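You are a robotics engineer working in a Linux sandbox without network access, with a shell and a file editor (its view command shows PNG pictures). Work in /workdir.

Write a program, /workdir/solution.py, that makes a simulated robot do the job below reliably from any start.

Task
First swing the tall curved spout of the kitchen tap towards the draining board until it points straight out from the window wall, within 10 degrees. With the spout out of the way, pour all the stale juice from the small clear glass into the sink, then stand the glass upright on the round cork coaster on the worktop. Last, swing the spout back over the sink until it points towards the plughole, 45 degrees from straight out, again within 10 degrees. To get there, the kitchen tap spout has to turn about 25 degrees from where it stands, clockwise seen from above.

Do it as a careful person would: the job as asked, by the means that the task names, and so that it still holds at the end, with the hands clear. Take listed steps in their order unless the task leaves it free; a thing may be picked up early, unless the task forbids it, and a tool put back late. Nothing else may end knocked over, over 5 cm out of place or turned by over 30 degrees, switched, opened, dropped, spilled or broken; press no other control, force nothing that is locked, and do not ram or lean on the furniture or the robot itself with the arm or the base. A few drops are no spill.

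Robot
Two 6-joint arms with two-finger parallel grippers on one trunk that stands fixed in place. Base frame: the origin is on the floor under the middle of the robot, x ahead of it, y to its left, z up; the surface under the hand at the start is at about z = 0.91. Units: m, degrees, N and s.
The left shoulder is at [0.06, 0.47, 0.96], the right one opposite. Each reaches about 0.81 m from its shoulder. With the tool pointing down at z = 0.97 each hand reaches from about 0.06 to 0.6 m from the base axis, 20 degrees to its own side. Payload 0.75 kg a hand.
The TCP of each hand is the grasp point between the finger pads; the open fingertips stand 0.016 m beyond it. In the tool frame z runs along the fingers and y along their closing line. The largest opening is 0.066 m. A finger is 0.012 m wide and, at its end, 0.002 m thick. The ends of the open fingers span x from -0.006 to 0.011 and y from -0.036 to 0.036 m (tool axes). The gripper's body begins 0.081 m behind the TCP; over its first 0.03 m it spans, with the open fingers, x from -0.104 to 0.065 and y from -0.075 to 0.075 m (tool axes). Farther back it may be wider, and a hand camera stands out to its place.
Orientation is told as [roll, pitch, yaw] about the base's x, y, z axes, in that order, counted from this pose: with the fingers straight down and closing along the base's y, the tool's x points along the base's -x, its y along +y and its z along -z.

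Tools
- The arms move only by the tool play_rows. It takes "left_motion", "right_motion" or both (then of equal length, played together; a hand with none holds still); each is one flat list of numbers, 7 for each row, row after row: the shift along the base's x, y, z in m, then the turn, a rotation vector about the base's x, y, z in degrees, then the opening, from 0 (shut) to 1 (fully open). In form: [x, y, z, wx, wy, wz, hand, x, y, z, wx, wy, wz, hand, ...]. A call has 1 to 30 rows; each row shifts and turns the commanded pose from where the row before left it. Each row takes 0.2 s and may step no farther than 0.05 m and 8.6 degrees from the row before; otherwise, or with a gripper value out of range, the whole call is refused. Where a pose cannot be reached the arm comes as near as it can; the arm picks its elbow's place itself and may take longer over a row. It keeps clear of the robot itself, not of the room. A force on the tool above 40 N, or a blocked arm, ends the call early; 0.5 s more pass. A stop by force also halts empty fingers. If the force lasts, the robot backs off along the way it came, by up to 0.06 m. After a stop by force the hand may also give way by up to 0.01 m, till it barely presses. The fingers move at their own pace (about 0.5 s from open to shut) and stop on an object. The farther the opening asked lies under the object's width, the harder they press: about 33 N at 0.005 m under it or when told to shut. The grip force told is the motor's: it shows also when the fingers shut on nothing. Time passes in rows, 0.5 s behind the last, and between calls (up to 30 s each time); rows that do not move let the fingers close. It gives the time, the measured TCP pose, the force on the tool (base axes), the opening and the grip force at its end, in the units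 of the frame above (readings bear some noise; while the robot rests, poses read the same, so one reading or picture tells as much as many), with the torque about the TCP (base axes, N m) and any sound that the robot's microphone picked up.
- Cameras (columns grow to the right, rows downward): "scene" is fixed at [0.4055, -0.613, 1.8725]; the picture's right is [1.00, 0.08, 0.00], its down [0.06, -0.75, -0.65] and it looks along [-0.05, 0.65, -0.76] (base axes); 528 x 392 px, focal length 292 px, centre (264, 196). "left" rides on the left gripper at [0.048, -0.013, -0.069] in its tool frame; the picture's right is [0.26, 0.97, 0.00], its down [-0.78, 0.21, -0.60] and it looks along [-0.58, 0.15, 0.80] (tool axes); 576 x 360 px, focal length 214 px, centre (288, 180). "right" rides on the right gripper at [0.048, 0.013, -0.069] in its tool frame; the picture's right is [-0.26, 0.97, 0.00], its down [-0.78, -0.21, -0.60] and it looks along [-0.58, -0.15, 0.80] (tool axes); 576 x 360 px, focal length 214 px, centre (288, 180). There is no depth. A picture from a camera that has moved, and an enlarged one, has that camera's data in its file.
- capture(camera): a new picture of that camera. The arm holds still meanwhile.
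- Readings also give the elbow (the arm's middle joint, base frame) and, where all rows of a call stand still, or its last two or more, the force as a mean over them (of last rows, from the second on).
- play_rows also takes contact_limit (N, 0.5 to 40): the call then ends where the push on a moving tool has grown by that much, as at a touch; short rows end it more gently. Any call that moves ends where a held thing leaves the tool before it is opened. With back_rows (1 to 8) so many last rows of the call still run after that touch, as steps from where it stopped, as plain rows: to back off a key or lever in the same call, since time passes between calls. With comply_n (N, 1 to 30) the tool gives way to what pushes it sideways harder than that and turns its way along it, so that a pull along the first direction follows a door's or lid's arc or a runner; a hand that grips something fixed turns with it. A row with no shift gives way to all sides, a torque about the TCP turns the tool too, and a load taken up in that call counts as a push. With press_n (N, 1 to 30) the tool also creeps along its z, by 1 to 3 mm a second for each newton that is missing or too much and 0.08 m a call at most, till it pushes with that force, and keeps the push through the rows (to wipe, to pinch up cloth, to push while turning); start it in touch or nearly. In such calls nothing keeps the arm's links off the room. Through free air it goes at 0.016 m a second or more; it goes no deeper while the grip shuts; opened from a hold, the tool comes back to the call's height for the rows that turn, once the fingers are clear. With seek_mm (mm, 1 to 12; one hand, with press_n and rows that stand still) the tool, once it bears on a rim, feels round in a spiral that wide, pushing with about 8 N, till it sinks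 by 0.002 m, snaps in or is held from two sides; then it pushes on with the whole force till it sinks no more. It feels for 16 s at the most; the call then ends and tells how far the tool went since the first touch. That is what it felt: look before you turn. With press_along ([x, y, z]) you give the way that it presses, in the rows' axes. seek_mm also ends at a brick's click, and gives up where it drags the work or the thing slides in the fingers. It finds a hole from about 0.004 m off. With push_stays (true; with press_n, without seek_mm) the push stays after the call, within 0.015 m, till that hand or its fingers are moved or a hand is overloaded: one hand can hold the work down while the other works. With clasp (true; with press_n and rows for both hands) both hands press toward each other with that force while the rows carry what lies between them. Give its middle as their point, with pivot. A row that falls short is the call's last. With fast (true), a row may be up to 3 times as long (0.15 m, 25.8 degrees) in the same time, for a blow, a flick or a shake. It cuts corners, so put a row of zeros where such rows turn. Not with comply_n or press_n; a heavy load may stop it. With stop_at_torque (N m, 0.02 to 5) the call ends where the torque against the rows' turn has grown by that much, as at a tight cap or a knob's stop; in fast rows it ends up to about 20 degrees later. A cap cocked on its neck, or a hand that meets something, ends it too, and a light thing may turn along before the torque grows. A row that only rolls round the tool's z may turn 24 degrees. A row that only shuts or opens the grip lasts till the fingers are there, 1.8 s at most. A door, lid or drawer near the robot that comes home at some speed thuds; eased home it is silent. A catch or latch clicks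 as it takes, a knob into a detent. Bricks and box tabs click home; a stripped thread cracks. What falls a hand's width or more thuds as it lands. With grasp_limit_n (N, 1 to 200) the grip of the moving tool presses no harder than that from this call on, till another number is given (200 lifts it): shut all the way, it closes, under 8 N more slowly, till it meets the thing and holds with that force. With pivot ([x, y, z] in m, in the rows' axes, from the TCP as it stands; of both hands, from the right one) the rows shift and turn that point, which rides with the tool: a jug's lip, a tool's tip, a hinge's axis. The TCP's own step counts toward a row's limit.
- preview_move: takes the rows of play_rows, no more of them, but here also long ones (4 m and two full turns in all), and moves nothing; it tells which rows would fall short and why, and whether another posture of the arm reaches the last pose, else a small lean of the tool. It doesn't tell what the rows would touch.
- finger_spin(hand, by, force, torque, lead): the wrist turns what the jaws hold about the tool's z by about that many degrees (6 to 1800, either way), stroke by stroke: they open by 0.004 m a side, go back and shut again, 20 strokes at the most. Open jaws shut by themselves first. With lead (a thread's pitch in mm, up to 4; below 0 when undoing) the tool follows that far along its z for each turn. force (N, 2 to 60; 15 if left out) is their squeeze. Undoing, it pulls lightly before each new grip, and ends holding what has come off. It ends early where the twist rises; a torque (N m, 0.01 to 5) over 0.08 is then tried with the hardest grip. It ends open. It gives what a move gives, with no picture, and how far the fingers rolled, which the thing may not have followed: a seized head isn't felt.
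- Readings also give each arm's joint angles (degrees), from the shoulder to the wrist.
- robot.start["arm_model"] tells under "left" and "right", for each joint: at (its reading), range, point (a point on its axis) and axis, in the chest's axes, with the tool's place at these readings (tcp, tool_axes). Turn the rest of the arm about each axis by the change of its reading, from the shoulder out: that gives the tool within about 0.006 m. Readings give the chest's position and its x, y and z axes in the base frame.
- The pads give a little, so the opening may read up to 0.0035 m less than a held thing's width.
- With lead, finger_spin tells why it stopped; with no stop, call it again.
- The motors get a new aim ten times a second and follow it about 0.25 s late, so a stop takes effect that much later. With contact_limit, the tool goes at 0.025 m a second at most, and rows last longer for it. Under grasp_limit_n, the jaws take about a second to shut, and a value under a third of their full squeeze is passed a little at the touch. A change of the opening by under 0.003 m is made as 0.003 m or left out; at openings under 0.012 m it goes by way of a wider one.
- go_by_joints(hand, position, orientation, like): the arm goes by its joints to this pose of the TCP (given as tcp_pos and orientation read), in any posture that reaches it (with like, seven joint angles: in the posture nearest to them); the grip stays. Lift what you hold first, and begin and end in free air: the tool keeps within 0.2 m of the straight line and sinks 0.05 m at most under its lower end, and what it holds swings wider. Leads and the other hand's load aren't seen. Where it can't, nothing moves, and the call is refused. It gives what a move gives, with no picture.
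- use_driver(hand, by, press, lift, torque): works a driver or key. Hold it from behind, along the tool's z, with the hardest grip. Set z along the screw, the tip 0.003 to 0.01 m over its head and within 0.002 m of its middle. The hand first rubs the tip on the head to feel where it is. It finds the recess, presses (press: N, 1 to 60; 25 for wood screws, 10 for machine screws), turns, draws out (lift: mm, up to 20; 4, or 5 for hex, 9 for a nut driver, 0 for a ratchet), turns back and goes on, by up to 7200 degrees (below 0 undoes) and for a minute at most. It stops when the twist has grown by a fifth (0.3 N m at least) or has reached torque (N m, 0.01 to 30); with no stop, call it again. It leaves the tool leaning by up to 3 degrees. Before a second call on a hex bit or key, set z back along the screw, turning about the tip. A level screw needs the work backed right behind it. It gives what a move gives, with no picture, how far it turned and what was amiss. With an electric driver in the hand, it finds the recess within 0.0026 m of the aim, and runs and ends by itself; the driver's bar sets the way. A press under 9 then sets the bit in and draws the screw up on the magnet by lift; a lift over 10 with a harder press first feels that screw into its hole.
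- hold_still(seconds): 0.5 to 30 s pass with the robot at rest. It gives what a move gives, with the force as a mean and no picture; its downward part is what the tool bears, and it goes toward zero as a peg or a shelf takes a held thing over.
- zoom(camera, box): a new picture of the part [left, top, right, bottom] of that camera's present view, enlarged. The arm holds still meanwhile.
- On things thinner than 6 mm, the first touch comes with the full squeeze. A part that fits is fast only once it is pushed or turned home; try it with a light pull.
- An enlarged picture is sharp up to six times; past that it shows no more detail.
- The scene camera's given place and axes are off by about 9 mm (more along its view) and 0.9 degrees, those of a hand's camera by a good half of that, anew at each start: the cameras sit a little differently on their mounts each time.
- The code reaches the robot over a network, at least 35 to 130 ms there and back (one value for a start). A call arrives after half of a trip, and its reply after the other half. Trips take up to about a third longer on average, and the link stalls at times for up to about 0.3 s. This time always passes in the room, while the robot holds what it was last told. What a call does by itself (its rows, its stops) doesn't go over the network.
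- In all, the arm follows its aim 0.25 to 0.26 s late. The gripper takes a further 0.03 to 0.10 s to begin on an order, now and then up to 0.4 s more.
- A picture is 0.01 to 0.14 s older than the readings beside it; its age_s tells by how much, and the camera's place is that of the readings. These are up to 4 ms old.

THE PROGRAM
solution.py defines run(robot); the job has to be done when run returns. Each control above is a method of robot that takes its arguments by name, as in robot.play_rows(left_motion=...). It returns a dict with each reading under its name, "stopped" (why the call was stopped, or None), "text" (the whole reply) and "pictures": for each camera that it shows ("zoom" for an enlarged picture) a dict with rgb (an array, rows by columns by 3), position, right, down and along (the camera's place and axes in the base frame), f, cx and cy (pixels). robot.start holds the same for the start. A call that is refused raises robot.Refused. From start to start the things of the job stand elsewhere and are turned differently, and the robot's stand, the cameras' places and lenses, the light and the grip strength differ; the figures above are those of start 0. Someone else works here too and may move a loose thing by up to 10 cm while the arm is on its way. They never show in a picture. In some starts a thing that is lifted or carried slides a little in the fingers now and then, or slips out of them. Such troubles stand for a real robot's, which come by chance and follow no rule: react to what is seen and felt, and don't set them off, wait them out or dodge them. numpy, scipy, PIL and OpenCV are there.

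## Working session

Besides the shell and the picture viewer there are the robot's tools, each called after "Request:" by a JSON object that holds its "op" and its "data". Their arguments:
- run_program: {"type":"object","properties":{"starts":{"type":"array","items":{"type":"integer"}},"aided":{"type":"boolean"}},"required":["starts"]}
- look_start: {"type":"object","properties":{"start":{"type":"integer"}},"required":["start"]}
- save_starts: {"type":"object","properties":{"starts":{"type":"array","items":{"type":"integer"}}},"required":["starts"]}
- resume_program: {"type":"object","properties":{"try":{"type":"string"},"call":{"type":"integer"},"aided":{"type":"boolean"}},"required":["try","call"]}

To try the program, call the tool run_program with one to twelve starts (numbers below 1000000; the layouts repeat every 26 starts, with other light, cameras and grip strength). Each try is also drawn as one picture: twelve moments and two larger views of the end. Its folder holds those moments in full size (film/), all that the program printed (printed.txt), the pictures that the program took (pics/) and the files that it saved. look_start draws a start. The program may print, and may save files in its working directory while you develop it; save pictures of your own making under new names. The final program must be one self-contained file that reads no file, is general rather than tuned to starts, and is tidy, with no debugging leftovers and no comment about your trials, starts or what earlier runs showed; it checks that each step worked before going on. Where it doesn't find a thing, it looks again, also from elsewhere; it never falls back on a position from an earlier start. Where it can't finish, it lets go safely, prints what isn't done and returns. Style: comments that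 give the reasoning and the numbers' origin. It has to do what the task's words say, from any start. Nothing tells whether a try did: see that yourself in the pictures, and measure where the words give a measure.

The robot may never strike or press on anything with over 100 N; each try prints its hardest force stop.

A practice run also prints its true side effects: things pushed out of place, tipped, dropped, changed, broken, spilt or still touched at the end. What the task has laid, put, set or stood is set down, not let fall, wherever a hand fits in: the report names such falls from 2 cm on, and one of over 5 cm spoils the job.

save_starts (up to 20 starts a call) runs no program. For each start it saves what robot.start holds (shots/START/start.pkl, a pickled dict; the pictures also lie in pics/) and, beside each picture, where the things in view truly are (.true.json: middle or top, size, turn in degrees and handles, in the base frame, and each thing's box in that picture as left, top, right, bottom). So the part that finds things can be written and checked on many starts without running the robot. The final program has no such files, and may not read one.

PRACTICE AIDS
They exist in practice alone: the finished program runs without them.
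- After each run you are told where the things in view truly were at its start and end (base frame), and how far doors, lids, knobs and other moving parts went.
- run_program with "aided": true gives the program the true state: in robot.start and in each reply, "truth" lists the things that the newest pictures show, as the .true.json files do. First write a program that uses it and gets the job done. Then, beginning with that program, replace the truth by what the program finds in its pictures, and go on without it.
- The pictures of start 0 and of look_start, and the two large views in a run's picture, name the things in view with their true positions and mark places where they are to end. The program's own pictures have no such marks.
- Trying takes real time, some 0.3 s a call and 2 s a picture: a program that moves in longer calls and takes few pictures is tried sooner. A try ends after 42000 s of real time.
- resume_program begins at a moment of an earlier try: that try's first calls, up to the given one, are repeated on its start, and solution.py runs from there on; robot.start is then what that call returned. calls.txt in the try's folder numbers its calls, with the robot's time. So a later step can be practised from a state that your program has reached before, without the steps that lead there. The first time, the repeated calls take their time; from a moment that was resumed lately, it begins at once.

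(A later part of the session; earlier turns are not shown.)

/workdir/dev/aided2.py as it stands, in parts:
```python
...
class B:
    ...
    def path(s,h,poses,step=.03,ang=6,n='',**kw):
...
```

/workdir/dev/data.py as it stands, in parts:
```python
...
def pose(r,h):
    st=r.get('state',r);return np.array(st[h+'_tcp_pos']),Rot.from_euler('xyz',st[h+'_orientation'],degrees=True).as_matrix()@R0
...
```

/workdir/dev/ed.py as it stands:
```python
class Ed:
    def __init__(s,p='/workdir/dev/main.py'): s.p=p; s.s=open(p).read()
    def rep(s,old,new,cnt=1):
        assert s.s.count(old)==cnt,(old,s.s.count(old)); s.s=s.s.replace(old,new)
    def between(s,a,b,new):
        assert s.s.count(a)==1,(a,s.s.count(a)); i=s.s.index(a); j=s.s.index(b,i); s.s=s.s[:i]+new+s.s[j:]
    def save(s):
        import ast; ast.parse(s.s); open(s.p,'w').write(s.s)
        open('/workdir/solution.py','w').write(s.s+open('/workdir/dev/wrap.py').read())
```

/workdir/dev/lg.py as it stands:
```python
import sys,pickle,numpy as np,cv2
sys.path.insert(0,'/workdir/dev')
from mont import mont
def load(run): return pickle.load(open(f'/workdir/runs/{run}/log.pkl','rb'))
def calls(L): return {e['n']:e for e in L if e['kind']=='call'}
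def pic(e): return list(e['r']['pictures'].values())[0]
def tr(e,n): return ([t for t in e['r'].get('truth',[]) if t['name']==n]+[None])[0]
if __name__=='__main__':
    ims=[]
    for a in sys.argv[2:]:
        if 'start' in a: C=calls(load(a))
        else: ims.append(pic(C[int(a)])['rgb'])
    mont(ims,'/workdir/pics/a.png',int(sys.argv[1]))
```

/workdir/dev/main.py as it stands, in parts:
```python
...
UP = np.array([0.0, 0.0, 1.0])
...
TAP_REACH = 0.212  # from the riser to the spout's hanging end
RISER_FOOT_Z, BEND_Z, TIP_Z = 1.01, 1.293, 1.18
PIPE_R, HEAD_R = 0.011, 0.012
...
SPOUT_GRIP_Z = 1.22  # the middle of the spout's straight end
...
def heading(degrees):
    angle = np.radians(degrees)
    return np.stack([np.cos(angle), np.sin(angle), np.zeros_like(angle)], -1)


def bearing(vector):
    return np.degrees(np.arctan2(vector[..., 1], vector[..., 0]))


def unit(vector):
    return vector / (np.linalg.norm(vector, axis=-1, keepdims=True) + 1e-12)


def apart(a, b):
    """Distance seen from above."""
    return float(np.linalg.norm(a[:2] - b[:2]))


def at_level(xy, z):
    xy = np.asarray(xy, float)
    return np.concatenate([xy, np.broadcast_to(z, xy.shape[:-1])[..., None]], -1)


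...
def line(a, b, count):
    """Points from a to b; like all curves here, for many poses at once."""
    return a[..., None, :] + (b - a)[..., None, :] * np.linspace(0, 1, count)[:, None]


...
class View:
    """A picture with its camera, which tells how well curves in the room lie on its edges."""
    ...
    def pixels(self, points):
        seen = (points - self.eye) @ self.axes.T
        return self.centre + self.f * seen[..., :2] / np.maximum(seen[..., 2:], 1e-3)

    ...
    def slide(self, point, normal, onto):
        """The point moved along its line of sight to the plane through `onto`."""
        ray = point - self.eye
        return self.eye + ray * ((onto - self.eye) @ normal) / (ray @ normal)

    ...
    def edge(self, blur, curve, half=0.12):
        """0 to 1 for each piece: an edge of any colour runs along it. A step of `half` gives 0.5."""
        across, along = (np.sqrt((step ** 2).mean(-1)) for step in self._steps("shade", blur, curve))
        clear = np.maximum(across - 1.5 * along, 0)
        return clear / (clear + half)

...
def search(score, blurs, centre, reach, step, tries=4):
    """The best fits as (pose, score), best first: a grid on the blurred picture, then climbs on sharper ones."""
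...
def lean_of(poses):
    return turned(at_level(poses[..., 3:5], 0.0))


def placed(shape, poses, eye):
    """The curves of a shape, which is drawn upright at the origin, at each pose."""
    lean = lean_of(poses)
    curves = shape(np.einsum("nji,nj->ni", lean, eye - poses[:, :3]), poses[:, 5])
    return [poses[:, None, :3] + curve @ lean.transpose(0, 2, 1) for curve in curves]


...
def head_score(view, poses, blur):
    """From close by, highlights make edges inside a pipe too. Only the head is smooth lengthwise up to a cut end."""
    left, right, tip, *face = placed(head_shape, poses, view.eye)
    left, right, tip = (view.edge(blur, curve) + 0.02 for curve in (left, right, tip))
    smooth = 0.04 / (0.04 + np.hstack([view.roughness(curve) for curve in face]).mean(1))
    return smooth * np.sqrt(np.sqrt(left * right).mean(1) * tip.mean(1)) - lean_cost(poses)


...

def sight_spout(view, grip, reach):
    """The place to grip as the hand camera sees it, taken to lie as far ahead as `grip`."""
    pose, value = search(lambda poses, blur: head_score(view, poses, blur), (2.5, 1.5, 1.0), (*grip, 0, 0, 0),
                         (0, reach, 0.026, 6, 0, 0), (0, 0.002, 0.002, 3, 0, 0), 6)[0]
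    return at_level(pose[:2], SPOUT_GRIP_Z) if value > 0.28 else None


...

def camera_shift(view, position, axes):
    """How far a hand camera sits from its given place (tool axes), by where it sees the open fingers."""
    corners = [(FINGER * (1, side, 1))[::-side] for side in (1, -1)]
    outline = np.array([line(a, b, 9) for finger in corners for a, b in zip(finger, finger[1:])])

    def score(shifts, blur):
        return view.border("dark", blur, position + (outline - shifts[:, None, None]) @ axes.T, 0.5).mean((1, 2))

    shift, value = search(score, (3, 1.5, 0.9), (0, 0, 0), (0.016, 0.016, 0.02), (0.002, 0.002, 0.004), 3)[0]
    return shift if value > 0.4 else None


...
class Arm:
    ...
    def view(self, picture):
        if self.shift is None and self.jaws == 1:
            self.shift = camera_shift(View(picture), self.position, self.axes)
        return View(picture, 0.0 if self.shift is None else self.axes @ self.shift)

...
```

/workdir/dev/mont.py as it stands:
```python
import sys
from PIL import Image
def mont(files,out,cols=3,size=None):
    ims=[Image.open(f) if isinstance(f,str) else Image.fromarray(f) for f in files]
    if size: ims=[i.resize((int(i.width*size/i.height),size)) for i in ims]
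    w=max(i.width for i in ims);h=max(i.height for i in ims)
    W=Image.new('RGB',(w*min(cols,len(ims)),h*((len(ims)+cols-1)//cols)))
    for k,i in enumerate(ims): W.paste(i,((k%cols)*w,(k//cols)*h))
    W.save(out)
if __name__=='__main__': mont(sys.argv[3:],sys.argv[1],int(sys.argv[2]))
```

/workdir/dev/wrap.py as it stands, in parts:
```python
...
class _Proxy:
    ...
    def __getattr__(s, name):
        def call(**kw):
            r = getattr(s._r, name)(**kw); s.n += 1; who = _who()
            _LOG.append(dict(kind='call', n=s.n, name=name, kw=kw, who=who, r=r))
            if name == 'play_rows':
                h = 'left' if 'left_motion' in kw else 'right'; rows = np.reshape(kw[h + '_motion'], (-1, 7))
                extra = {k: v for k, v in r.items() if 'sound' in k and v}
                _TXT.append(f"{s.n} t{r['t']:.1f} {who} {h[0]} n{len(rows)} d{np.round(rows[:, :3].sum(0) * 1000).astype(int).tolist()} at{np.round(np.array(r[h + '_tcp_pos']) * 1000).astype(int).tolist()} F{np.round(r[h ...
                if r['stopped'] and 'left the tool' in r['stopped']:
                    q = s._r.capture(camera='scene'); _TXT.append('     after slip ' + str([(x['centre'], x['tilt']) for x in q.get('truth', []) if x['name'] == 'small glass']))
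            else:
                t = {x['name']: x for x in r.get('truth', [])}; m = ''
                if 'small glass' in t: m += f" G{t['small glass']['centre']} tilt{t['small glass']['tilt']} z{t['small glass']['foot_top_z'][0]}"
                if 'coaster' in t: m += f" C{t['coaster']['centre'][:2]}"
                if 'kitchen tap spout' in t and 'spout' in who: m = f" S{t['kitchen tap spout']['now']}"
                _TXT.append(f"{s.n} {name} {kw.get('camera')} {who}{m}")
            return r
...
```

```bash
cd /workdir && cp dev/main_016.py solution.py; grep -vE "locate" runs/018_start53/log.txt | cut -c1-200 | head -24; echo; grep -E "spout" runs/018_start54/log.txt | cut -c1-200 | tail -22
```

```text
     fit view/camera_shift [0.0023, -0.0028, 0.0026] 0.56 (0.00) 0.0s
     fit find_sink [0.5745, 0.0899, -0.555] 0.58 (0.00) 0.3s
4 zoom scene swing_spout/see_spout/enlarged S25.0
     fit see_spout/find_tap [0.8227, 0.3222, 1.218, 28.9] 0.54 (0.51) 1.5s
5 t5.9 swing_spout/range_spout l n13 d[207, -205, 62] at[505, 268, 1218] F[-4, 3, 0] o66.0 g0 q[-7, 97, -69, 41]  
6 capture left swing_spout/range_spout/look S25.0
     fit range_spout/look/view/camera_shift [-0.0041, 0.0016, 0.0059] 0.40 (0.32) 0.0s
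     fit range_spout/sight_spout [0.637, 0.2619, 1.2181, 2.5, 0.0, 0.0] 0.45 (0.00) 0.3s
7 t7.7 swing_spout/range_spout l n4 d[1, -92, 2] at[508, 175, 1216] F[-9, 12, -6] o66.0 g0 q[5, 83, -72, 50]  
8 capture left swing_spout/range_spout/look S25.0
     fit range_spout/sight_spout [0.637, 0.2962, 1.2203, -2.0, 0.0, 0.0] 0.21 (0.19) 0.3s
9 t9.2 swing_spout/grip_spout l n3 d[59, 45, 4] at[561, 208, 1220] F[-22, 3, -8] o65.2 g0 q[8, 79, -66, 41]  
10 t9.9 swing_spout/grip_spout l n1 d[6, 13, 0] at[562, 207, 1220] F[-23, -4, -5] o64.6 g0 q[8, 79, -65, 41]  
11 t10.7 swing_spout/grip_spout l n1 d[5, 14, 0] at[562, 207, 1220] F[-29, -4, -4] o64.0 g0 q[8, 79, -66, 41]  
12 t11.4 swing_spout/grip_spout l n1 d[5, 13, 0] at[562, 207, 1220] F[-25, -16, 2] o63.8 g0 q[8, 79, -66, 41]  
13 capture left swing_spout/grip_spout/look S27.0
     fit grip_spout/sight_spout [0.637, 0.2686, 1.2147, -0.45, 0.0, 0.0] 0.37 (0.11) 0.3s
14 t12.8 swing_spout/grip_spout l n9 d[80, 61, 0] at[564, 200, 1218] F[8, -8, 4] o65.6 g0 q[9, 78, -66, 40] stopped in row 3 (left hand): the force on the tool passed its limit at 40 N (the readings a
15 t14.7 swing_spout/grip_spout l n9 d[78, 69, 2] at[579, 180, 1218] F[12, -11, 7] o65.8 g0 q[12, 74, -59, 34] stopped in row 7 (left hand): the force on the tool passed its limit at 40 N (the reading
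16 t15.9 let_go/grip r n3 d[0, 0, 0] at[300, -470, 1158] F[1, 0, 0] o66.0 g0 q[-19, 91, 0, 109]  
17 t16.6 let_go/park r n1 d[0, 0, 0] at[300, -470, 1158] F[-2, -1, -5] o66.0 g0 q[-19, 91, 0, 109]  
18 t20.0 let_go/park l n14 d[-279, 291, -60] at[302, 477, 1169] F[12, -1, 8] o66.0 g0 q[-19, 88, -1, 110]  

12 t12.4 swing_spout/grip_spout l n1 d[-2, 2, 4] at[602, 256, 1217] F[-5, 2, -1] o66.0 g0 q[9, 78, -61, 35]  
13 t15.1 swing_spout/grip_spout/grip l n3 d[0, 0, 0] at[602, 256, 1218] F[-8, 6, 1] o18.5 g18 q[9, 78, -61, 35]  
14 t18.1 swing_spout/turn_spout l n12 d[-18, 73, 0] at[588, 326, 1216] F[16, -10, 6] o18.5 g17 q[0, 89, -59, 26]  
15 t19.1 swing_spout/turn_spout l n2 d[0, 4, 0] at[588, 330, 1215] F[15, -10, 6] o18.2 g17 q[0, 90, -58, 25]  
16 t20.6 swing_spout/leave_spout/grip l n3 d[0, 0, 0] at[588, 333, 1213] F[12, -7, 4] o66.0 g0 q[0, 90, -57, 26]  
17 t22.6 swing_spout/leave_spout l n7 d[-120, 0, 0] at[467, 333, 1219] F[11, -5, 5] o66.0 g0 q[-20, 110, -66, 35]  
18 t25.8 swing_spout/leave_spout/park l n13 d[-167, 137, -61] at[294, 474, 1168] F[-9, -2, -12] o66.0 g0 q[-20, 90, 0, 110]  
19 zoom scene swing_spout/see_spout/enlarged S3.4
     fit see_spout/find_tap [0.7853, 0.3785, 1.2132, -0.1705] 0.66 (0.00) 0.4s
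92 zoom scene swing_spout/see_spout/enlarged S3.4
     fit see_spout/find_tap [0.7853, 0.3785, 1.2132, -0.1989] 0.66 (0.00) 0.4s
93 t122.8 swing_spout/range_spout l n13 d[149, -49, 52] at[443, 428, 1220] F[0, 0, 6] o66.0 g0 q[-32, 118, -37, 21]  
94 capture left swing_spout/range_spout/look S3.4
     fit range_spout/sight_spout [0.5734, 0.3357, 1.1986, 3.5, 0.0, 0.0] 0.37 (0.00) 0.3s
95 t124.7 swing_spout/range_spout l n4 d[0, -93, 0] at[443, 333, 1215] F[-7, 8, -6] o66.0 g0 q[-24, 114, -67, 38]  
96 capture left swing_spout/range_spout/look S3.4
     fit range_spout/sight_spout [0.5734, 0.3349, 1.2211, 2.4, 0.0, 0.0] 0.27 (0.24) 0.3s
97 t126.2 swing_spout/grip_spout l n3 d[61, 46, 5] at[502, 378, 1218] F[-11, 3, -6] o66.0 g0 q[-18, 108, -56, 24]  
98 capture left swing_spout/grip_spout/look S3.4
     fit grip_spout/sight_spout [0.5734, 0.348, 1.1961, 3.0, 0.0, 0.0] 0.38 (0.00) 0.2s
99 t128.3 swing_spout/grip_spout l n7 d[77, -30, 2] at[548, 341, 1220] F[6, -9, 5] o66.0 g0 q[-8, 98, -55, 24] stopped in row 7 (left hand): the force on the tool passed its limit at 40 N (the reading
100 t129.4 swing_spout/grip_spout l n3 d[31, 7, 0] at[550, 331, 1220] F[8, -9, 7] o66.0 g0 q[-7, 97, -54, 24] stopped in row 3 (left hand): the force on the tool passed its limit at 47 N (the readings
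```

```bash
cd /workdir && python dev/lg.py 3 018_start53 6 8 13 018_start54 94 96 98; cat > dev/t64.py <<'EOF'
import sys,glob,pickle; sys.path.insert(0,'/workdir/dev')
from main import *
import lg
np.set_printoptions(suppress=True,precision=0,linewidth=200)
R=np.array([0.772,0.345]); rows=[]; seen=set(); looks=[]; fails=0; n=0
for run in sorted(sum([glob.glob(f'runs/{k}_*') for k in ('009','012','014','015','017','018')],[])):
    L=lg.load(run[5:]); st=run.split('start')[1]
    sink=[e for e in L if e['kind']=='fit' and e['who'].endswith('find_sink')][0]['fits'][0][0]
    tap=[e for e in L if e['kind']=='fit' and e['who'].endswith('find_tap')][0]['fits'][0][0]
    ex=sink[:2]+0.212*heading(sink[2])[:2]+0.247*heading(sink[2]+90)[:2]
    g=tap[:2]-0.212*heading(tap[3])[:2]; G=R-0.212*heading(25.)[:2]
    if st not in seen: seen.add(st); rows.append(np.r_[(ex-R)*1000,(tap[:2]-R)*1000,(g-G)*1000,(tap[2]-1.22)*1000,tap[3]-sink[2]-25])
    s=[e['fits'][0][1] for e in L if e['kind']=='fit' and e['who'].endswith('range_spout/sight_spout')]
    for a,b in zip(s[::2],s[1::2]): n+=1; fails+=min(a,b)<=0.28
a=np.array(rows); print(len(a),'cols: sink-riser xy, tap-riser xy, grip xy, z, angle'); print('mean',a.mean(0)); print('sd  ',a.std(0)); print('max ',np.abs(a).max(0)); print('ranging failed',fails,'of',n)
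print(np.corrcoef(a.T).round(2)[:2]*100)
EOF
python dev/t64.py
```

```text
39 cols: sink-riser xy, tap-riser xy, grip xy, z, angle
mean [-2.  2.  7.  1.  7.  1. -1.  0.]
sd   [15. 17. 19. 18. 20. 18. 12.  2.]
max  [37. 39. 51. 39. 57. 39. 23.  4.]
ranging failed 12 of 94
[[100. -19.  74.  12.  72.  10.  20.  10.]
 [-19. 100. -18.  54. -16.  50.   6.  -4.]]
```

View /workdir/pics/a.png

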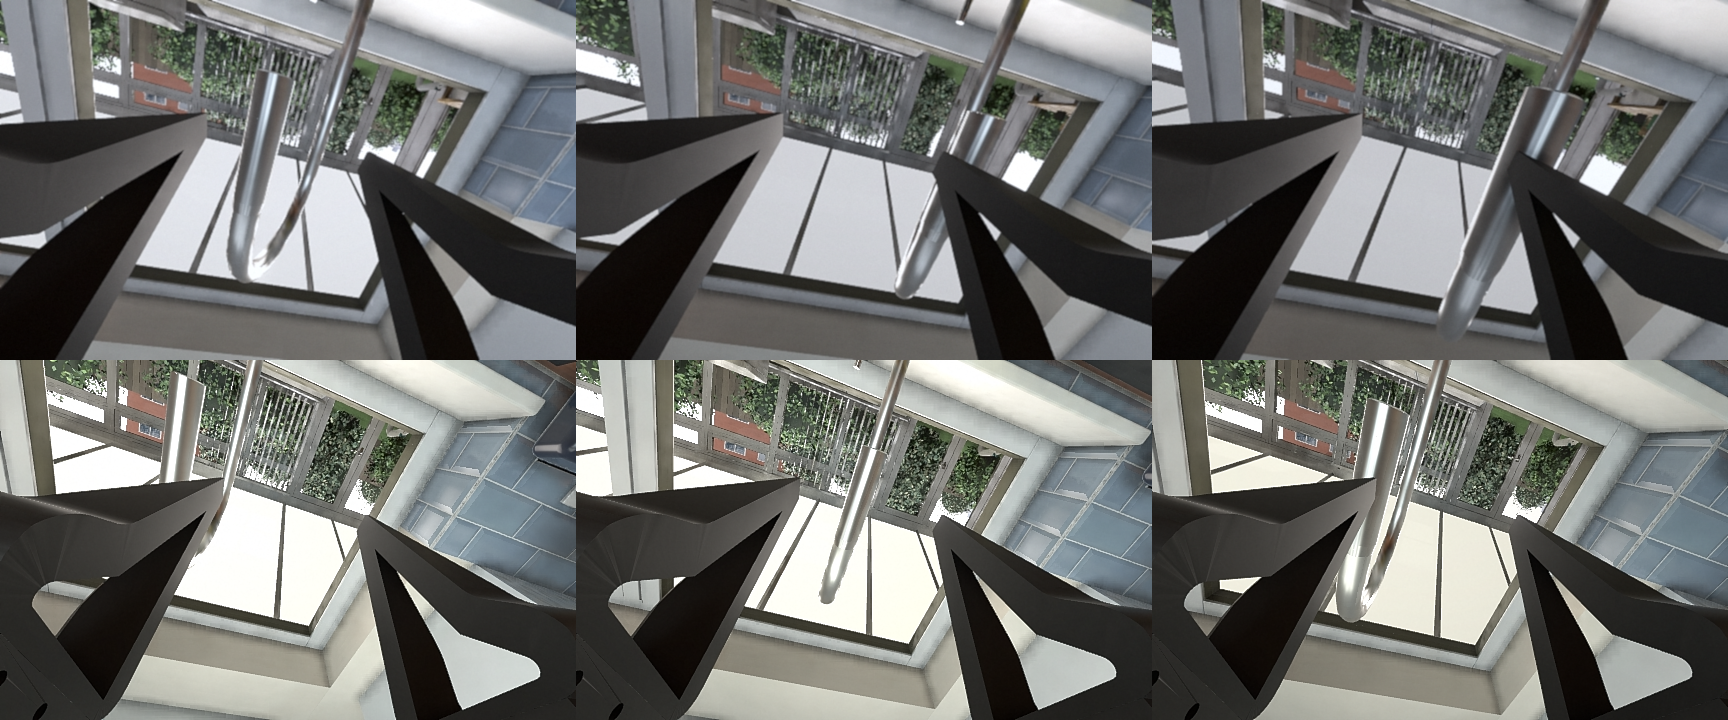

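```bash
cd /workdir && cat > dev/t65.py <<'EOF'
# gather left-hand looks with the true grip point
import sys,glob,pickle; sys.path.insert(0,'/workdir/dev')
from main import *
import lg,data
R=np.array([0.772,0.345]); D=[]
for run in sorted(sum([glob.glob(f'runs/{k}_*') for k in ('009','012','014','015','017','018')],[])):
    L=lg.load(run[5:]); sh=None; S=25.; grp=0
    for i,e in enumerate(L):
        if e['kind']!='call': continue
        t=lg.tr(e,'kitchen tap spout')
        if t: S=t['now']
        if 'left_tcp_pos' in e['r']: st=e['r']
        if e['name']=='zoom' and 'see_spout' in e['who']: grp+=1
        if e['name']=='capture' and e['kw']['camera']=='left':
            x=L[i+1]
            if sh is None and x['who'].endswith('camera_shift') and x['fits'][0][1]>0.4: sh=x['fits'][0][0]
            pos,ax=data.pose(st,'left'); p=dict(lg.pic(e)); p['rgb']=np.asarray(p['rgb'],np.uint8)
            D.append(dict(id=run[5:].replace('_start','/')+':'+str(e['n']),grp=(run,grp),pic=p,shift=0.0 if sh is None else ax@sh,pos=pos,G=at_level(R-0.212*heading(float(S))[:2],1.22),who=e['who']))
pickle.dump(D,open('dev/left.pkl','wb')); print(len(D))
EOF
python dev/t65.py; cat > dev/t66.py <<'EOF'
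import sys,pickle,time; sys.path.insert(0,'/workdir/dev')
from main import *
D=pickle.load(open('dev/left.pkl','rb')); rng=np.random.default_rng(0)
def A(v,g): return search(lambda p,b: head_score(v,p,b),(2.5,1.5,1.0),(*g,0,0,0),(0,0.08,0.026,6,0,0),(0,0.002,0.002,3,0,0),6)
def B(v,g): return search(lambda p,b: head_score(v,p,b),(2.5,1.5,1.0),(*g,0,0,0),(0,0.08,0.036,6,0,0),(0.012,0.002,0.002,3,0,0),8)
for name in sys.argv[1:]:
    T=[];F=[];bad=[];t0=time.time(); rng=np.random.default_rng(0)
    for d in D:
        v=View(d['pic'],d['shift']); g=d['G']+np.r_[rng.normal(0,0.02,2),0]
        fits=globals()[name](v,g)
        ang=lambda p:(bearing(p[:3]-v.eye)-bearing(d['G']-v.eye))
        p,s=fits[0]
        if abs(ang(p))<8: T.append((s,ang(p),apart(p,v.eye)/apart(d['G'],v.eye)))
        else: bad.append((d['id'],round(s,2),round(ang(p))))
        F.append(max([x for q,x in fits if abs(ang(q))>=8]+[0]))
    T=np.array(T); print(name,len(T),'score pct',np.percentile(T[:,0],[0,1,5,10,50]).round(2),'ang sd',T[:,1].std().round(1),'range ratio',np.percentile(T[:,2],[1,16,50,84,99]).round(2),'false',np.sort(F)[::-1][:6].round(2),'bad',bad[:8],round((time.time()-t0)/len(D),2))
EOF
python dev/t66.py A > /tmp/a.txt & python dev/t66.py B > /tmp/b.txt; wait; cat /tmp/a.txt /tmp/b.txt
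```

```text
282
A 265 score pct [0.17 0.21 0.25 0.3  0.43] ang sd 2.9 range ratio [0.72 0.88 0.99 1.11 1.27] false [0.54 0.4  0.38 0.36 0.36 0.34] bad [('009/21:7', 0.25, 15), ('009/21:11', 0.54, -8), ('012/12:80', 0.31, 9), ('012/13:10', 0.34, 12), ('012/13:176', 0.34, 8), ('014/13:10', 0.29, 11), ('014/40:11', 0.36, 9), ('014/46:103', 0.32, 18)] 0.29
B 268 score pct [0.19 0.24 0.34 0.39 0.49] ang sd 2.9 range ratio [0.75 0.96 1.06 1.17 1.43] false [0.6  0.58 0.48 0.46 0.45 0.44] bad [('009/21:11', 0.48, -8), ('012/12:80', 0.44, 8), ('012/13:10', 0.6, 9), ('014/13:10', 0.58, 9), ('014/43:80', 0.38, -9), ('015/44:8', 0.32, 21), ('015/47:82', 0.46, -9), ('015/48:78', 0.32, 18)] 0.51
```

```bash
cd /workdir && cat > dev/t67.py <<'EOF'
import sys,pickle,time; sys.path.insert(0,'/workdir/dev')
from main import *
from mont import mont
D=pickle.load(open('dev/left.pkl','rb')); rng=np.random.default_rng(0)
def B(v,g): return search(lambda p,b: head_score(v,p,b),(2.5,1.5,1.0),(*g,0,0,0),(0,0.08,0.036,6,0,0),(0.012,0.002,0.002,3,0,0),8)
ims=[]
for d in D:
    g=d['G']+np.r_[rng.normal(0,0.02,2),0]
    if d['id'] not in sys.argv[1:]: continue
    v=View(d['pic'],d['shift']); p,s=B(v,g)[0]; im=d['pic']['rgb'].copy()
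    for P,col in ((p,(255,0,0)),(np.r_[d['G'],0,0,0],(0,255,0))):
        for c in placed(head_shape,P[None],v.eye)[:3]:
            for u in v.pixels(c[0]): cv2.circle(im,tuple(int(round(x)) for x in u),1,col,-1)
    cv2.putText(im,f"{d['id']} {s:.2f} {d['who'].split('/')[1]}",(5,350),0,0.6,(255,255,0),2)
    ims.append(im[:,100:500])
mont(ims,'pics/a.png',4)
EOF
python dev/t67.py 009/21:7 014/46:103 015/44:8 015/48:78 012/13:10 015/47:82 014/43:80 009/21:11
```

```text
(no output)
```

View /workdir/pics/a.png

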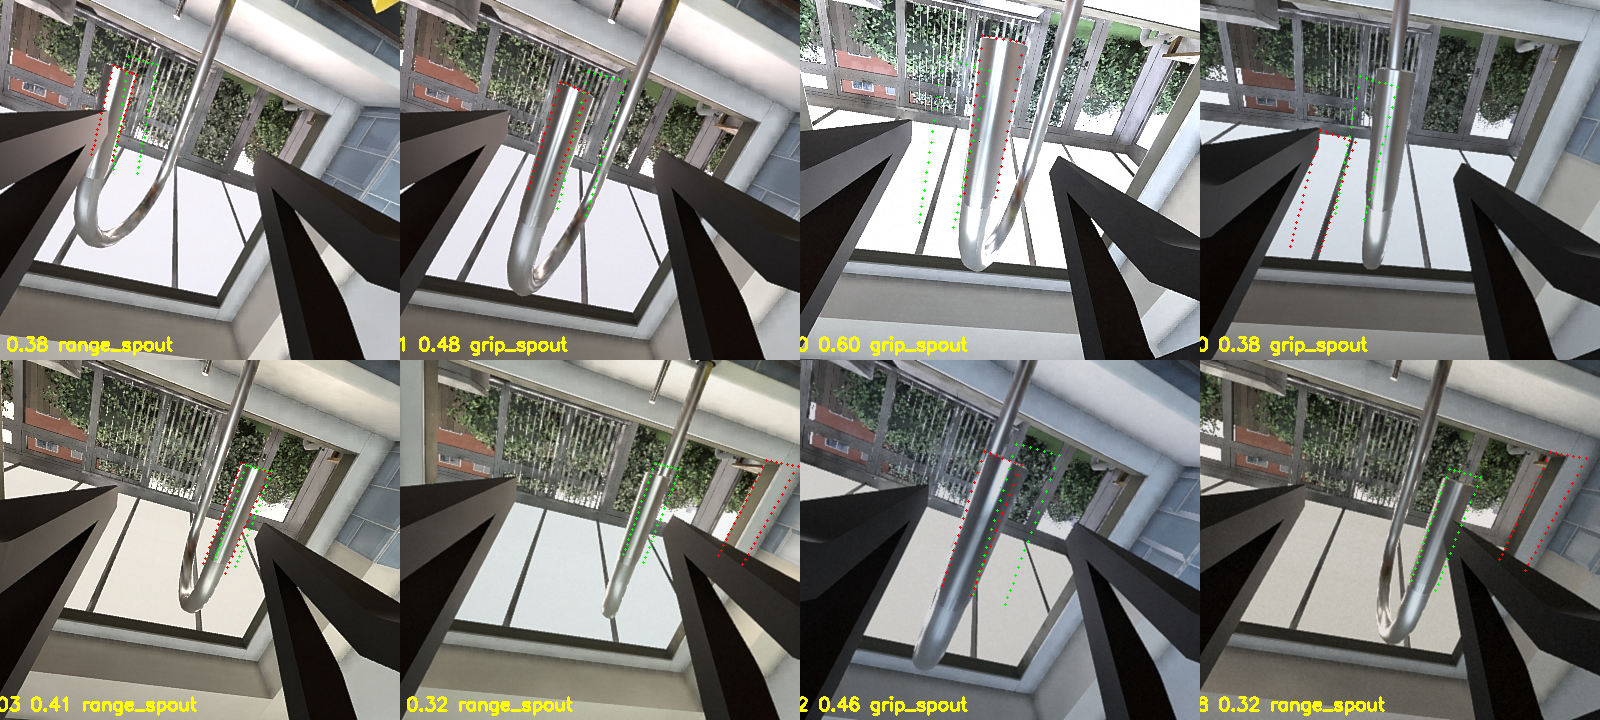

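```bash
cd /workdir && python - <<'EOF'
import sys; sys.path.insert(0,'dev')
from ed import Ed
e=Ed()
src=open('dev/main.py').read()
a=src.index('def sight_spout(view'); b=src.index('def camera_shift(')
e.rep(src[a:b],'''def sight_spout(view, grip):
    """The camera's place, and the bearings and scores of all that might be the spout's end near a place.
    Highlights blur the pipe's width, so a single picture tells a bearing but hardly a distance."""
    fits = search(lambda poses, blur: head_score(view, poses, blur), (2.5, 1.5, 1.0), (*grip, 0, 0, 0),
                  (0, 0.08, 0.036, 6, 0, 0), (0.012, 0.002, 0.002, 3, 0, 0), 8)
    poses, values = map(np.array, zip(*fits))
    return view.eye, bearing(poses[:, :3] - view.eye), values


def crossing(guess, doubt, sightings):
    """The likeliest place, from a guess that is good to `doubt` and from bearings that are good to 2 degrees;
    and how many pictures show the spout there. Window frames can score as high, but not from several sides."""
    ticks = np.linspace(-0.08, 0.08, 161)
    offsets = at_level(np.stack(np.meshgrid(ticks, ticks), -1).reshape(-1, 2), 0.0)
    support = []
    for eye, bearings, values in sightings:
        off = bearing(guess + offsets - eye)[:, None] - bearings
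        support.append((40 * (values - 0.2) - (off / 2) ** 2 / 2).max(1).clip(0))  # mere background scores about 0.2
    best = np.argmax(sum(support) - ((offsets / doubt) ** 2).sum(1) / 2)
    return guess + offsets[best], sum(each[best] > 2 for each in support)


''')
e.save()
EOF
cp dev/main_016.py solution.py
cat > dev/t68.py <<'EOF'
import sys,pickle,time; sys.path.insert(0,'/workdir/dev')
from main import *
np.set_printoptions(suppress=True,precision=0,linewidth=200)
D=pickle.load(open('dev/left.pkl','rb')); rng=np.random.default_rng(int(sys.argv[1])); G={}
for d in D: G.setdefault(d['grp'],[]).append(d)
rows=[]; second=[]
for k,ds in G.items():
    if len(ds)!=3: continue
    T=ds[0]['G']; guess=T+np.r_[np.clip(rng.normal(0,0.028,2),-0.06,0.06),0]; S=[]; g=guess
    for d in ds:
        S.append(sight_spout(View(d['pic'],d['shift']),g)); g,n=crossing(guess,0.02,S)
        b,v=S[-1][1:]; second.append(max([x for a,x in zip(b,v) if abs(a-b[0])>6]+[0]))
        if len(S)==2: g2,n2=g,n
    f,m=crossing(g2,0.01,S[2:])
    rows.append((ds[0]['id'],*(g2-T)[:2]*1000,n2,*(g-T)[:2]*1000,n,(f-g2)[1]*1000,m))
a=np.array([r[1:] for r in rows]); print(len(a),'cols: 2 looks xy n | 3 looks xy n | near shift, seen'); print('mean',a.mean(0)); print('sd',a.std(0)); print('second best',np.percentile(second,[50,84,95,99]).round(2).tolist())
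for r in rows:
    if r[3]<2 or r[6]<3 or abs(r[4])>22 or abs(r[5])>28 or abs(r[7])>12: print(r[0],np.array(r[1:]))
EOF
python dev/t68.py 1 > /tmp/a.txt & python dev/t68.py 2 > /tmp/b.txt; wait; cat /tmp/a.txt /tmp/b.txt
```

```text
94 cols: 2 looks xy n | 3 looks xy n | near shift, seen
mean [-0.  1.  2.  1.  2.  3. -0.  1.]
sd [21. 13.  0. 18. 10.  0.  4.  0.]
second best [0.19, 0.29, 0.36, 0.43]
009/2:6 [23.  7.  2. 23.  6.  3. -2.  1.]
012/12:75 [-59. -80.   1. -51.  -1.   1.   0.   0.]
012/14:6 [45. 11.  2. 45. 15.  3.  5.  1.]
012/9:65 [-41. -19.   1. -48. -22.   1.  -4.   0.]
014/20:6 [-88.  21.   2. -21. -12.   2.   0.   0.]
014/43:76 [25. 14.  2. 24. 14.  3.  1.  1.]
014/44:104 [42. -1.  2. 42. -0.  3.  1.  1.]
015/18:78 [36. -8.  2. 33. -5.  3.  4.  1.]
015/44:6 [-60.  -1.   1. -41.  -7.   1. -30.   1.]
015/44:76 [49. -2.  2. 48. -3.  3. -1.  1.]
015/47:6 [-23. -21.   1. -24. -22.   2.  -1.   1.]
015/48:6 [-11.   2.   1.  -1.  -1.   2.  -6.   1.]
015/50:81 [-9.  9.  1. -9.  9.  2. -1.  1.]
017/1050:6 [ -5. -13.   1.  -5. -14.   2.  -1.   1.]
018/53:6 [-65. -22.   1. -65. -22.   1.   0.   0.]
018/54:6 [26.  4.  2. 26.  4.  3. -1.  1.]
018/55:82 [43. -1.  2. 43.  1.  3.  3.  1.]
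018/58:6 [-10.  -5.   2. -10.  -4.   3. -18.   1.]
94 cols: 2 looks xy n | 3 looks xy n | near shift, seen
mean [3. 3. 2. 3. 3. 3. 1. 1.]
sd [18. 10.  0. 18. 10.  0.  4.  0.]
second best [0.18, 0.29, 0.33, 0.39]
009/2:6 [40. 13.  2. 41. 13.  3. -1.  1.]
009/21:67 [ 21. -15.   2.  22. -17.   3.  -3.   1.]
012/12:75 [-35.  29.   1. -35.  29.   1.   0.   0.]
012/13:6 [36. 14.  2. 35. 18.  3.  6.  1.]
012/20:87 [-52.  19.   1. -23. -11.   2.   0.   0.]
012/23:73 [41. 17.  2. 42. 16.  3. -2.  1.]
012/24:6 [ -6.   7.   2.  -6.   7.   3. -16.   1.]
012/9:6 [-22. -14.   2. -24. -12.   3.   3.   1.]
012/9:65 [26. -7.  2. 26. -8.  3.  0.  1.]
014/13:6 [25. 18.  2. 24. 19.  3.  2.  1.]
014/44:104 [42. -3.  2. 42. -1.  3.  3.  1.]
015/48:6 [-4.  1.  1.  4.  0.  2. -4.  1.]
015/48:76 [25. -2.  2. 25. -1.  3.  2.  1.]
015/49:77 [47. 11.  2. 47. 11.  3.  0.  1.]
015/51:77 [-41.   4.   0. -30.   9.   1.   7.   1.]
017/1040:6 [-29.   2.   2. -32.   5.   3.   5.   1.]
018/53:6 [18. -0.  1. 14.  1.  2.  2.  1.]
018/54:6 [-27.  12.   1. -45.   2.   2. -10.   1.]
018/55:82 [-3.  4.  1. -3.  3.  2. -2.  1.]
018/60:90 [22.  3.  2. 23.  1.  3. -4.  1.]
018/63:6 [-39.  17.   2. -62.  24.   2.   9.   1.]
018/65:6 [30.  1.  1. 27.  7.  2.  9.  1.]
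018/69:89 [33. -1.  1. 29.  7.  2. 12.  1.]
```

```bash
cd /workdir && cat > dev/t69.py <<'EOF'
import sys,pickle,time; sys.path.insert(0,'/workdir/dev')
from main import *
from mont import mont
np.set_printoptions(suppress=True,precision=2,linewidth=200)
D=pickle.load(open('dev/left.pkl','rb'))
def pipe_axes(poses):
    back=heading(poses[:,5]); up=(BEND_Z-SPOUT_GRIP_Z)*UP
    turn=np.linspace(np.pi,0,31)[:,None]
    bend=(up+TAP_REACH/2*back)[:,None]+TAP_REACH/2*(np.sin(turn)*UP+np.cos(turn)*back[:,None])
    riser=line(up+TAP_REACH*back,TAP_REACH*back+(1.08-SPOUT_GRIP_Z)*UP,11)
    lean=lean_of(poses).transpose(0,2,1)
    return [poses[:,None,:3]+c@lean for c in (bend,riser)]
def outline(view,poses):
    out=[]
    for axis in pipe_axes(poses):
        side=PIPE_R*unit(np.cross(np.gradient(axis,axis=1),axis-view.eye)); out.append((axis,side))
    return out
def rest_score(view,poses,blur):
    pieces=[]
    for axis,side in outline(view,poses):
        left,right=(view.edge(blur,axis+s*side)+0.02 for s in (1,-1))
        w=np.linalg.norm(np.diff(view.pixels(axis),axis=1),axis=-1)
        pieces.append(np.sqrt(left*right))
    return np.hstack(pieces).mean(1)
def whole(view,poses,blur): return (head_score(view,poses,blur)+rest_score(view,poses,blur))/2
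def C(v,g,ang):
    heads=search(lambda p,b: head_score(v,p,b),(2.5,1.5),(*g,0,0,ang),(0.03,0.08,0.036,6,0,0),(0.03,0.002,0.002,3,0,0),8)
    out=[]
    for h,hv in heads:
        if any(abs(bearing(h[:3]-v.eye)-bearing(o[0][:3]-v.eye))<1.5 and abs(h[2]-o[0][2])<0.01 for o in out): continue
        ray=unit(h[:3]-v.eye); start=v.slide(h[:3],np.array([1.,0,0]),g); across=unit(np.cross(UP,ray))
        def pose(q): return np.column_stack([start+q[:,:1]*ray+q[:,1:2]*across+q[:,2:3]*UP,q[:,3:]])
        q,val=search(lambda q,b: whole(v,pose(q),b),(2.5,1.5,1.0),(0,0,0,h[3],0,ang),(0.06,0,0,3,6,12),(0.01,0.002,0.002,3,3,3),2)[0]
        out.append((pose(q[None])[0],val,hv))
    return sorted(out,key=lambda f:-f[1])
if __name__=='__main__':
    part=int(sys.argv[1]); rng=np.random.default_rng(part); rows=[]; t0=time.time()
    for d in D[part::4]:
        v=View(d['pic'],d['shift']); g=d['G']+np.r_[np.clip(rng.normal(0,0.025,2),-0.05,0.05),0]
        ang=bearing(np.array([0.772,0.345,0])-d['G'])+rng.normal(0,2.5)
        fits=C(v,g,ang); p,s,hv=fits[0]; b=lambda p:bearing(p[:3]-v.eye)
        rows.append((d['id'],s,max([x[1] for x in fits if abs(b(x[0])-b(p))>6]+[0]),b(p)-b(d['G']),(apart(p,v.eye)-apart(d['G'],v.eye))*1000,p))
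    a=np.array([r[1:5] for r in rows]); print(len(a),'s/pic',(time.time()-t0)/len(a))
    for k,n in enumerate(('score','second','bearing','range')): print(n,np.percentile(a[:,k],[0,5,16,50,84,95,100]))
    print([(r[0],round(r[1],2),round(r[2],2),round(r[3]),round(r[4])) for r in rows if abs(r[3])>9 or abs(r[4])>25])
    pickle.dump(rows,open(f'/tmp/rows{part}.pkl','wb'))
EOF
python dev/t69.py 0 > /tmp/a.txt 2>&1 & python dev/t69.py 1 > /tmp/b.txt 2>&1; wait; cat /tmp/a.txt /tmp/b.txt
```

```text
71 s/pic 2.6742906268213837
score [0.28 0.42 0.47 0.53 0.59 0.62 0.64]
second [0.   0.   0.   0.25 0.35 0.41 0.5 ]
bearing [-8.02 -5.55 -2.22  0.34  3.94  5.32  6.94]
range [-33.11 -12.77   3.13  34.78  79.77 108.4  121.22]
[('009/2:10', 0.53, 0, 3, 114), ('009/21:7', 0.41, 0.34, -5, 31), ('009/5:6', 0.48, 0, -1, 31), ('009/5:110', 0.62, 0, -1, 64), ('009/9:10', 0.51, 0, -2, 49), ('012/13:8', 0.56, 0.33, 5, 38), ('012/14:75', 0.54, 0, 2, 50), ('012/17:8', 0.61, 0, 4, 85), ('012/17:69', 0.59, 0, 5, 51), ('012/22:8', 0.56, 0, 0, 36), ('012/22:82', 0.55, 0, 1, 56), ('012/23:73', 0.58, 0, 4, 60), ('012/24:8', 0.56, 0, 1, 116), ('012/5:74', 0.46, 0, 0, 35), ('014/13:84', 0.47, 0, 5, 46), ('014/17:8', 0.52, 0.45, 4, 29), ('014/18:206', 0.45, 0.3, 1, 50), ('014/20:8', 0.59, 0.26, -1, 58), ('014/20:84', 0.59, 0, 1, 38), ('014/40:8', 0.6, 0.34, 3, 80), ('014/42:8', 0.53, 0.17, -4, 30), ('014/42:80', 0.54, 0.41, -2, 60), ('014/43:76', 0.63, 0, 3, 111), ('014/44:8', 0.49, 0.26, -2, 90), ('014/46:105', 0.56, 0.41, 1, 50), ('015/18:78', 0.44, 0, 0, 68), ('015/44:80', 0.54, 0.29, 0, 75), ('015/47:78', 0.6, 0.27, -2, 79), ('015/48:8', 0.28, 0.26, 4, -33), ('015/50:8', 0.48, 0.36, 4, 60), ('015/51:77', 0.47, 0.25, 0, 46), ('015/52:8', 0.55, 0, 0, 64), ('015/52:122', 0.6, 0.3, -2, 105), ('017/1040:83',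 0.62, 0, 0, 84), ('017/1050:8', 0.64, 0.18, -6, 100), ('017/1050:120', 0.55, 0, -8, 82), ('018/54:6', 0.47, 0.21, 3, 46), ('018/54:96', 0.5, 0, 1, 28), ('018/58:93', 0.59, 0.3, -6, 121), ('018/60:10', 0.48, 0, -3, 82), ('018/63:6', 0.52, 0.31, 5, 43), ('018/65:10', 0.56, 0.38, 6, 58)]
71 s/pic 2.5774684825413665
score [0.41 0.44 0.47 0.52 0.56 0.59 0.63]
second [0.   0.   0.   0.22 0.35 0.38 0.41]
bearing [-7.81 -4.64 -1.76  0.66  4.04  5.64  9.12]
range [-19.15  -4.13   7.38  33.95  74.92 104.09 141.98]
[('009/15:8', 0.63, 0, -1, 85), ('009/2:69', 0.51, 0.29, 1, 55), ('009/21:9', 0.47, 0, -6, 33), ('009/25:74', 0.54, 0, 0, 112), ('009/5:8', 0.5, 0.37, -1, 41), ('012/12:77', 0.41, 0.3, 5, 46), ('012/13:10', 0.54, 0, 9, 23), ('012/14:6', 0.54, 0, 3, 50), ('012/14:77', 0.56, 0, 2, 42), ('012/17:10', 0.54, 0.33, 6, 53), ('012/18:6', 0.48, 0, 1, 43), ('012/19:8', 0.55, 0.3, 0, 52), ('012/19:73', 0.49, 0.27, -1, 43), ('012/20:73', 0.53, 0, -1, 67), ('012/20:89', 0.5, 0, -2, 91), ('012/23:6', 0.53, 0.33, 4, 53), ('012/5:6', 0.45, 0.2, -1, 49), ('014/13:6', 0.51, 0, 5, 30), ('014/13:86', 0.51, 0.27, 5, 46), ('014/18:6', 0.48, 0.21, 1, 44), ('014/20:11', 0.52, 0.41, -2, 53), ('014/24:6', 0.47, 0.38, 2, 41), ('014/24:86', 0.58, 0.33, 1, 110), ('014/41:6', 0.41, 0, 1, 76), ('014/41:81', 0.59, 0, 0, 142), ('014/43:6', 0.54, 0, 3, 30), ('014/44:10', 0.56, 0.35, -3, 122), ('015/18:6', 0.47, 0.2, 1, 29), ('015/18:80', 0.58, 0.39, -1, 29), ('015/47:6', 0.41, 0.32, -3, 98), ('015/48:10', 0.56, 0.35, -2, 69), ('015/49:79', 0.53, 0, 2, 51), ('015/52:10', 0.49, 0, 2, 63), ('018/54:8', 0.55, 0.38, 1, 39), ('018/54:98', 0.5, 0, 3, 83), ('018/55:82', 0.46, 0.22, 1, 43), ('018/58:8', 0.55, 0.22, -1, 62), ('018/58:95', 0.55, 0, -3, 95), ('018/60:90', 0.54, 0, 1, 34), ('018/63:8', 0.49, 0, 4, 34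), ('018/63:96', 0.6, 0, 6, 93), ('018/69:8', 0.5, 0, 4, 42), ('018/69:93', 0.57, 0.33, 5, 96)]
```

```bash
cd /workdir && cat > dev/t70.py <<'EOF'
import sys,pickle; sys.path.insert(0,'/workdir/dev')
from t69 import *
rows={r[0]:r for k in (0,1) for r in pickle.load(open(f'/tmp/rows{k}.pkl','rb'))}; ims=[]
for d in D:
    if d['id'] not in sys.argv[1:]: continue
    v=View(d['pic'],d['shift']); r=rows[d['id']]; im=d['pic']['rgb'].copy()
    true=np.r_[d['G'],0,0,bearing(np.array([0.772,0.345,0])-d['G'])]
    for P,col in ((r[5],(255,0,0)),(true,(0,255,0))):
        cs=placed(head_shape,P[None],v.eye)[:3]+[a+s*sd for a,sd in outline(v,P[None]) for s in (1,-1)]
        for c in cs:
            for u in v.pixels(c[0]): cv2.circle(im,tuple(int(round(x)) for x in u),1,col,-1)
    cv2.putText(im,f"{r[4]:.0f} {r[5][3:].round()} {true[5]:.0f}",(105,350),0,0.6,(255,255,0),2)
    ims.append(cv2.resize(im[:,100:450],None,fx=1.3,fy=1.3))
mont(ims,'pics/a.png',4)
EOF
python dev/t70.py 009/2:10 012/24:8 014/43:76 018/58:93 014/41:81 014/44:10 018/63:96 015/48:8
```

```text
(no output)
```

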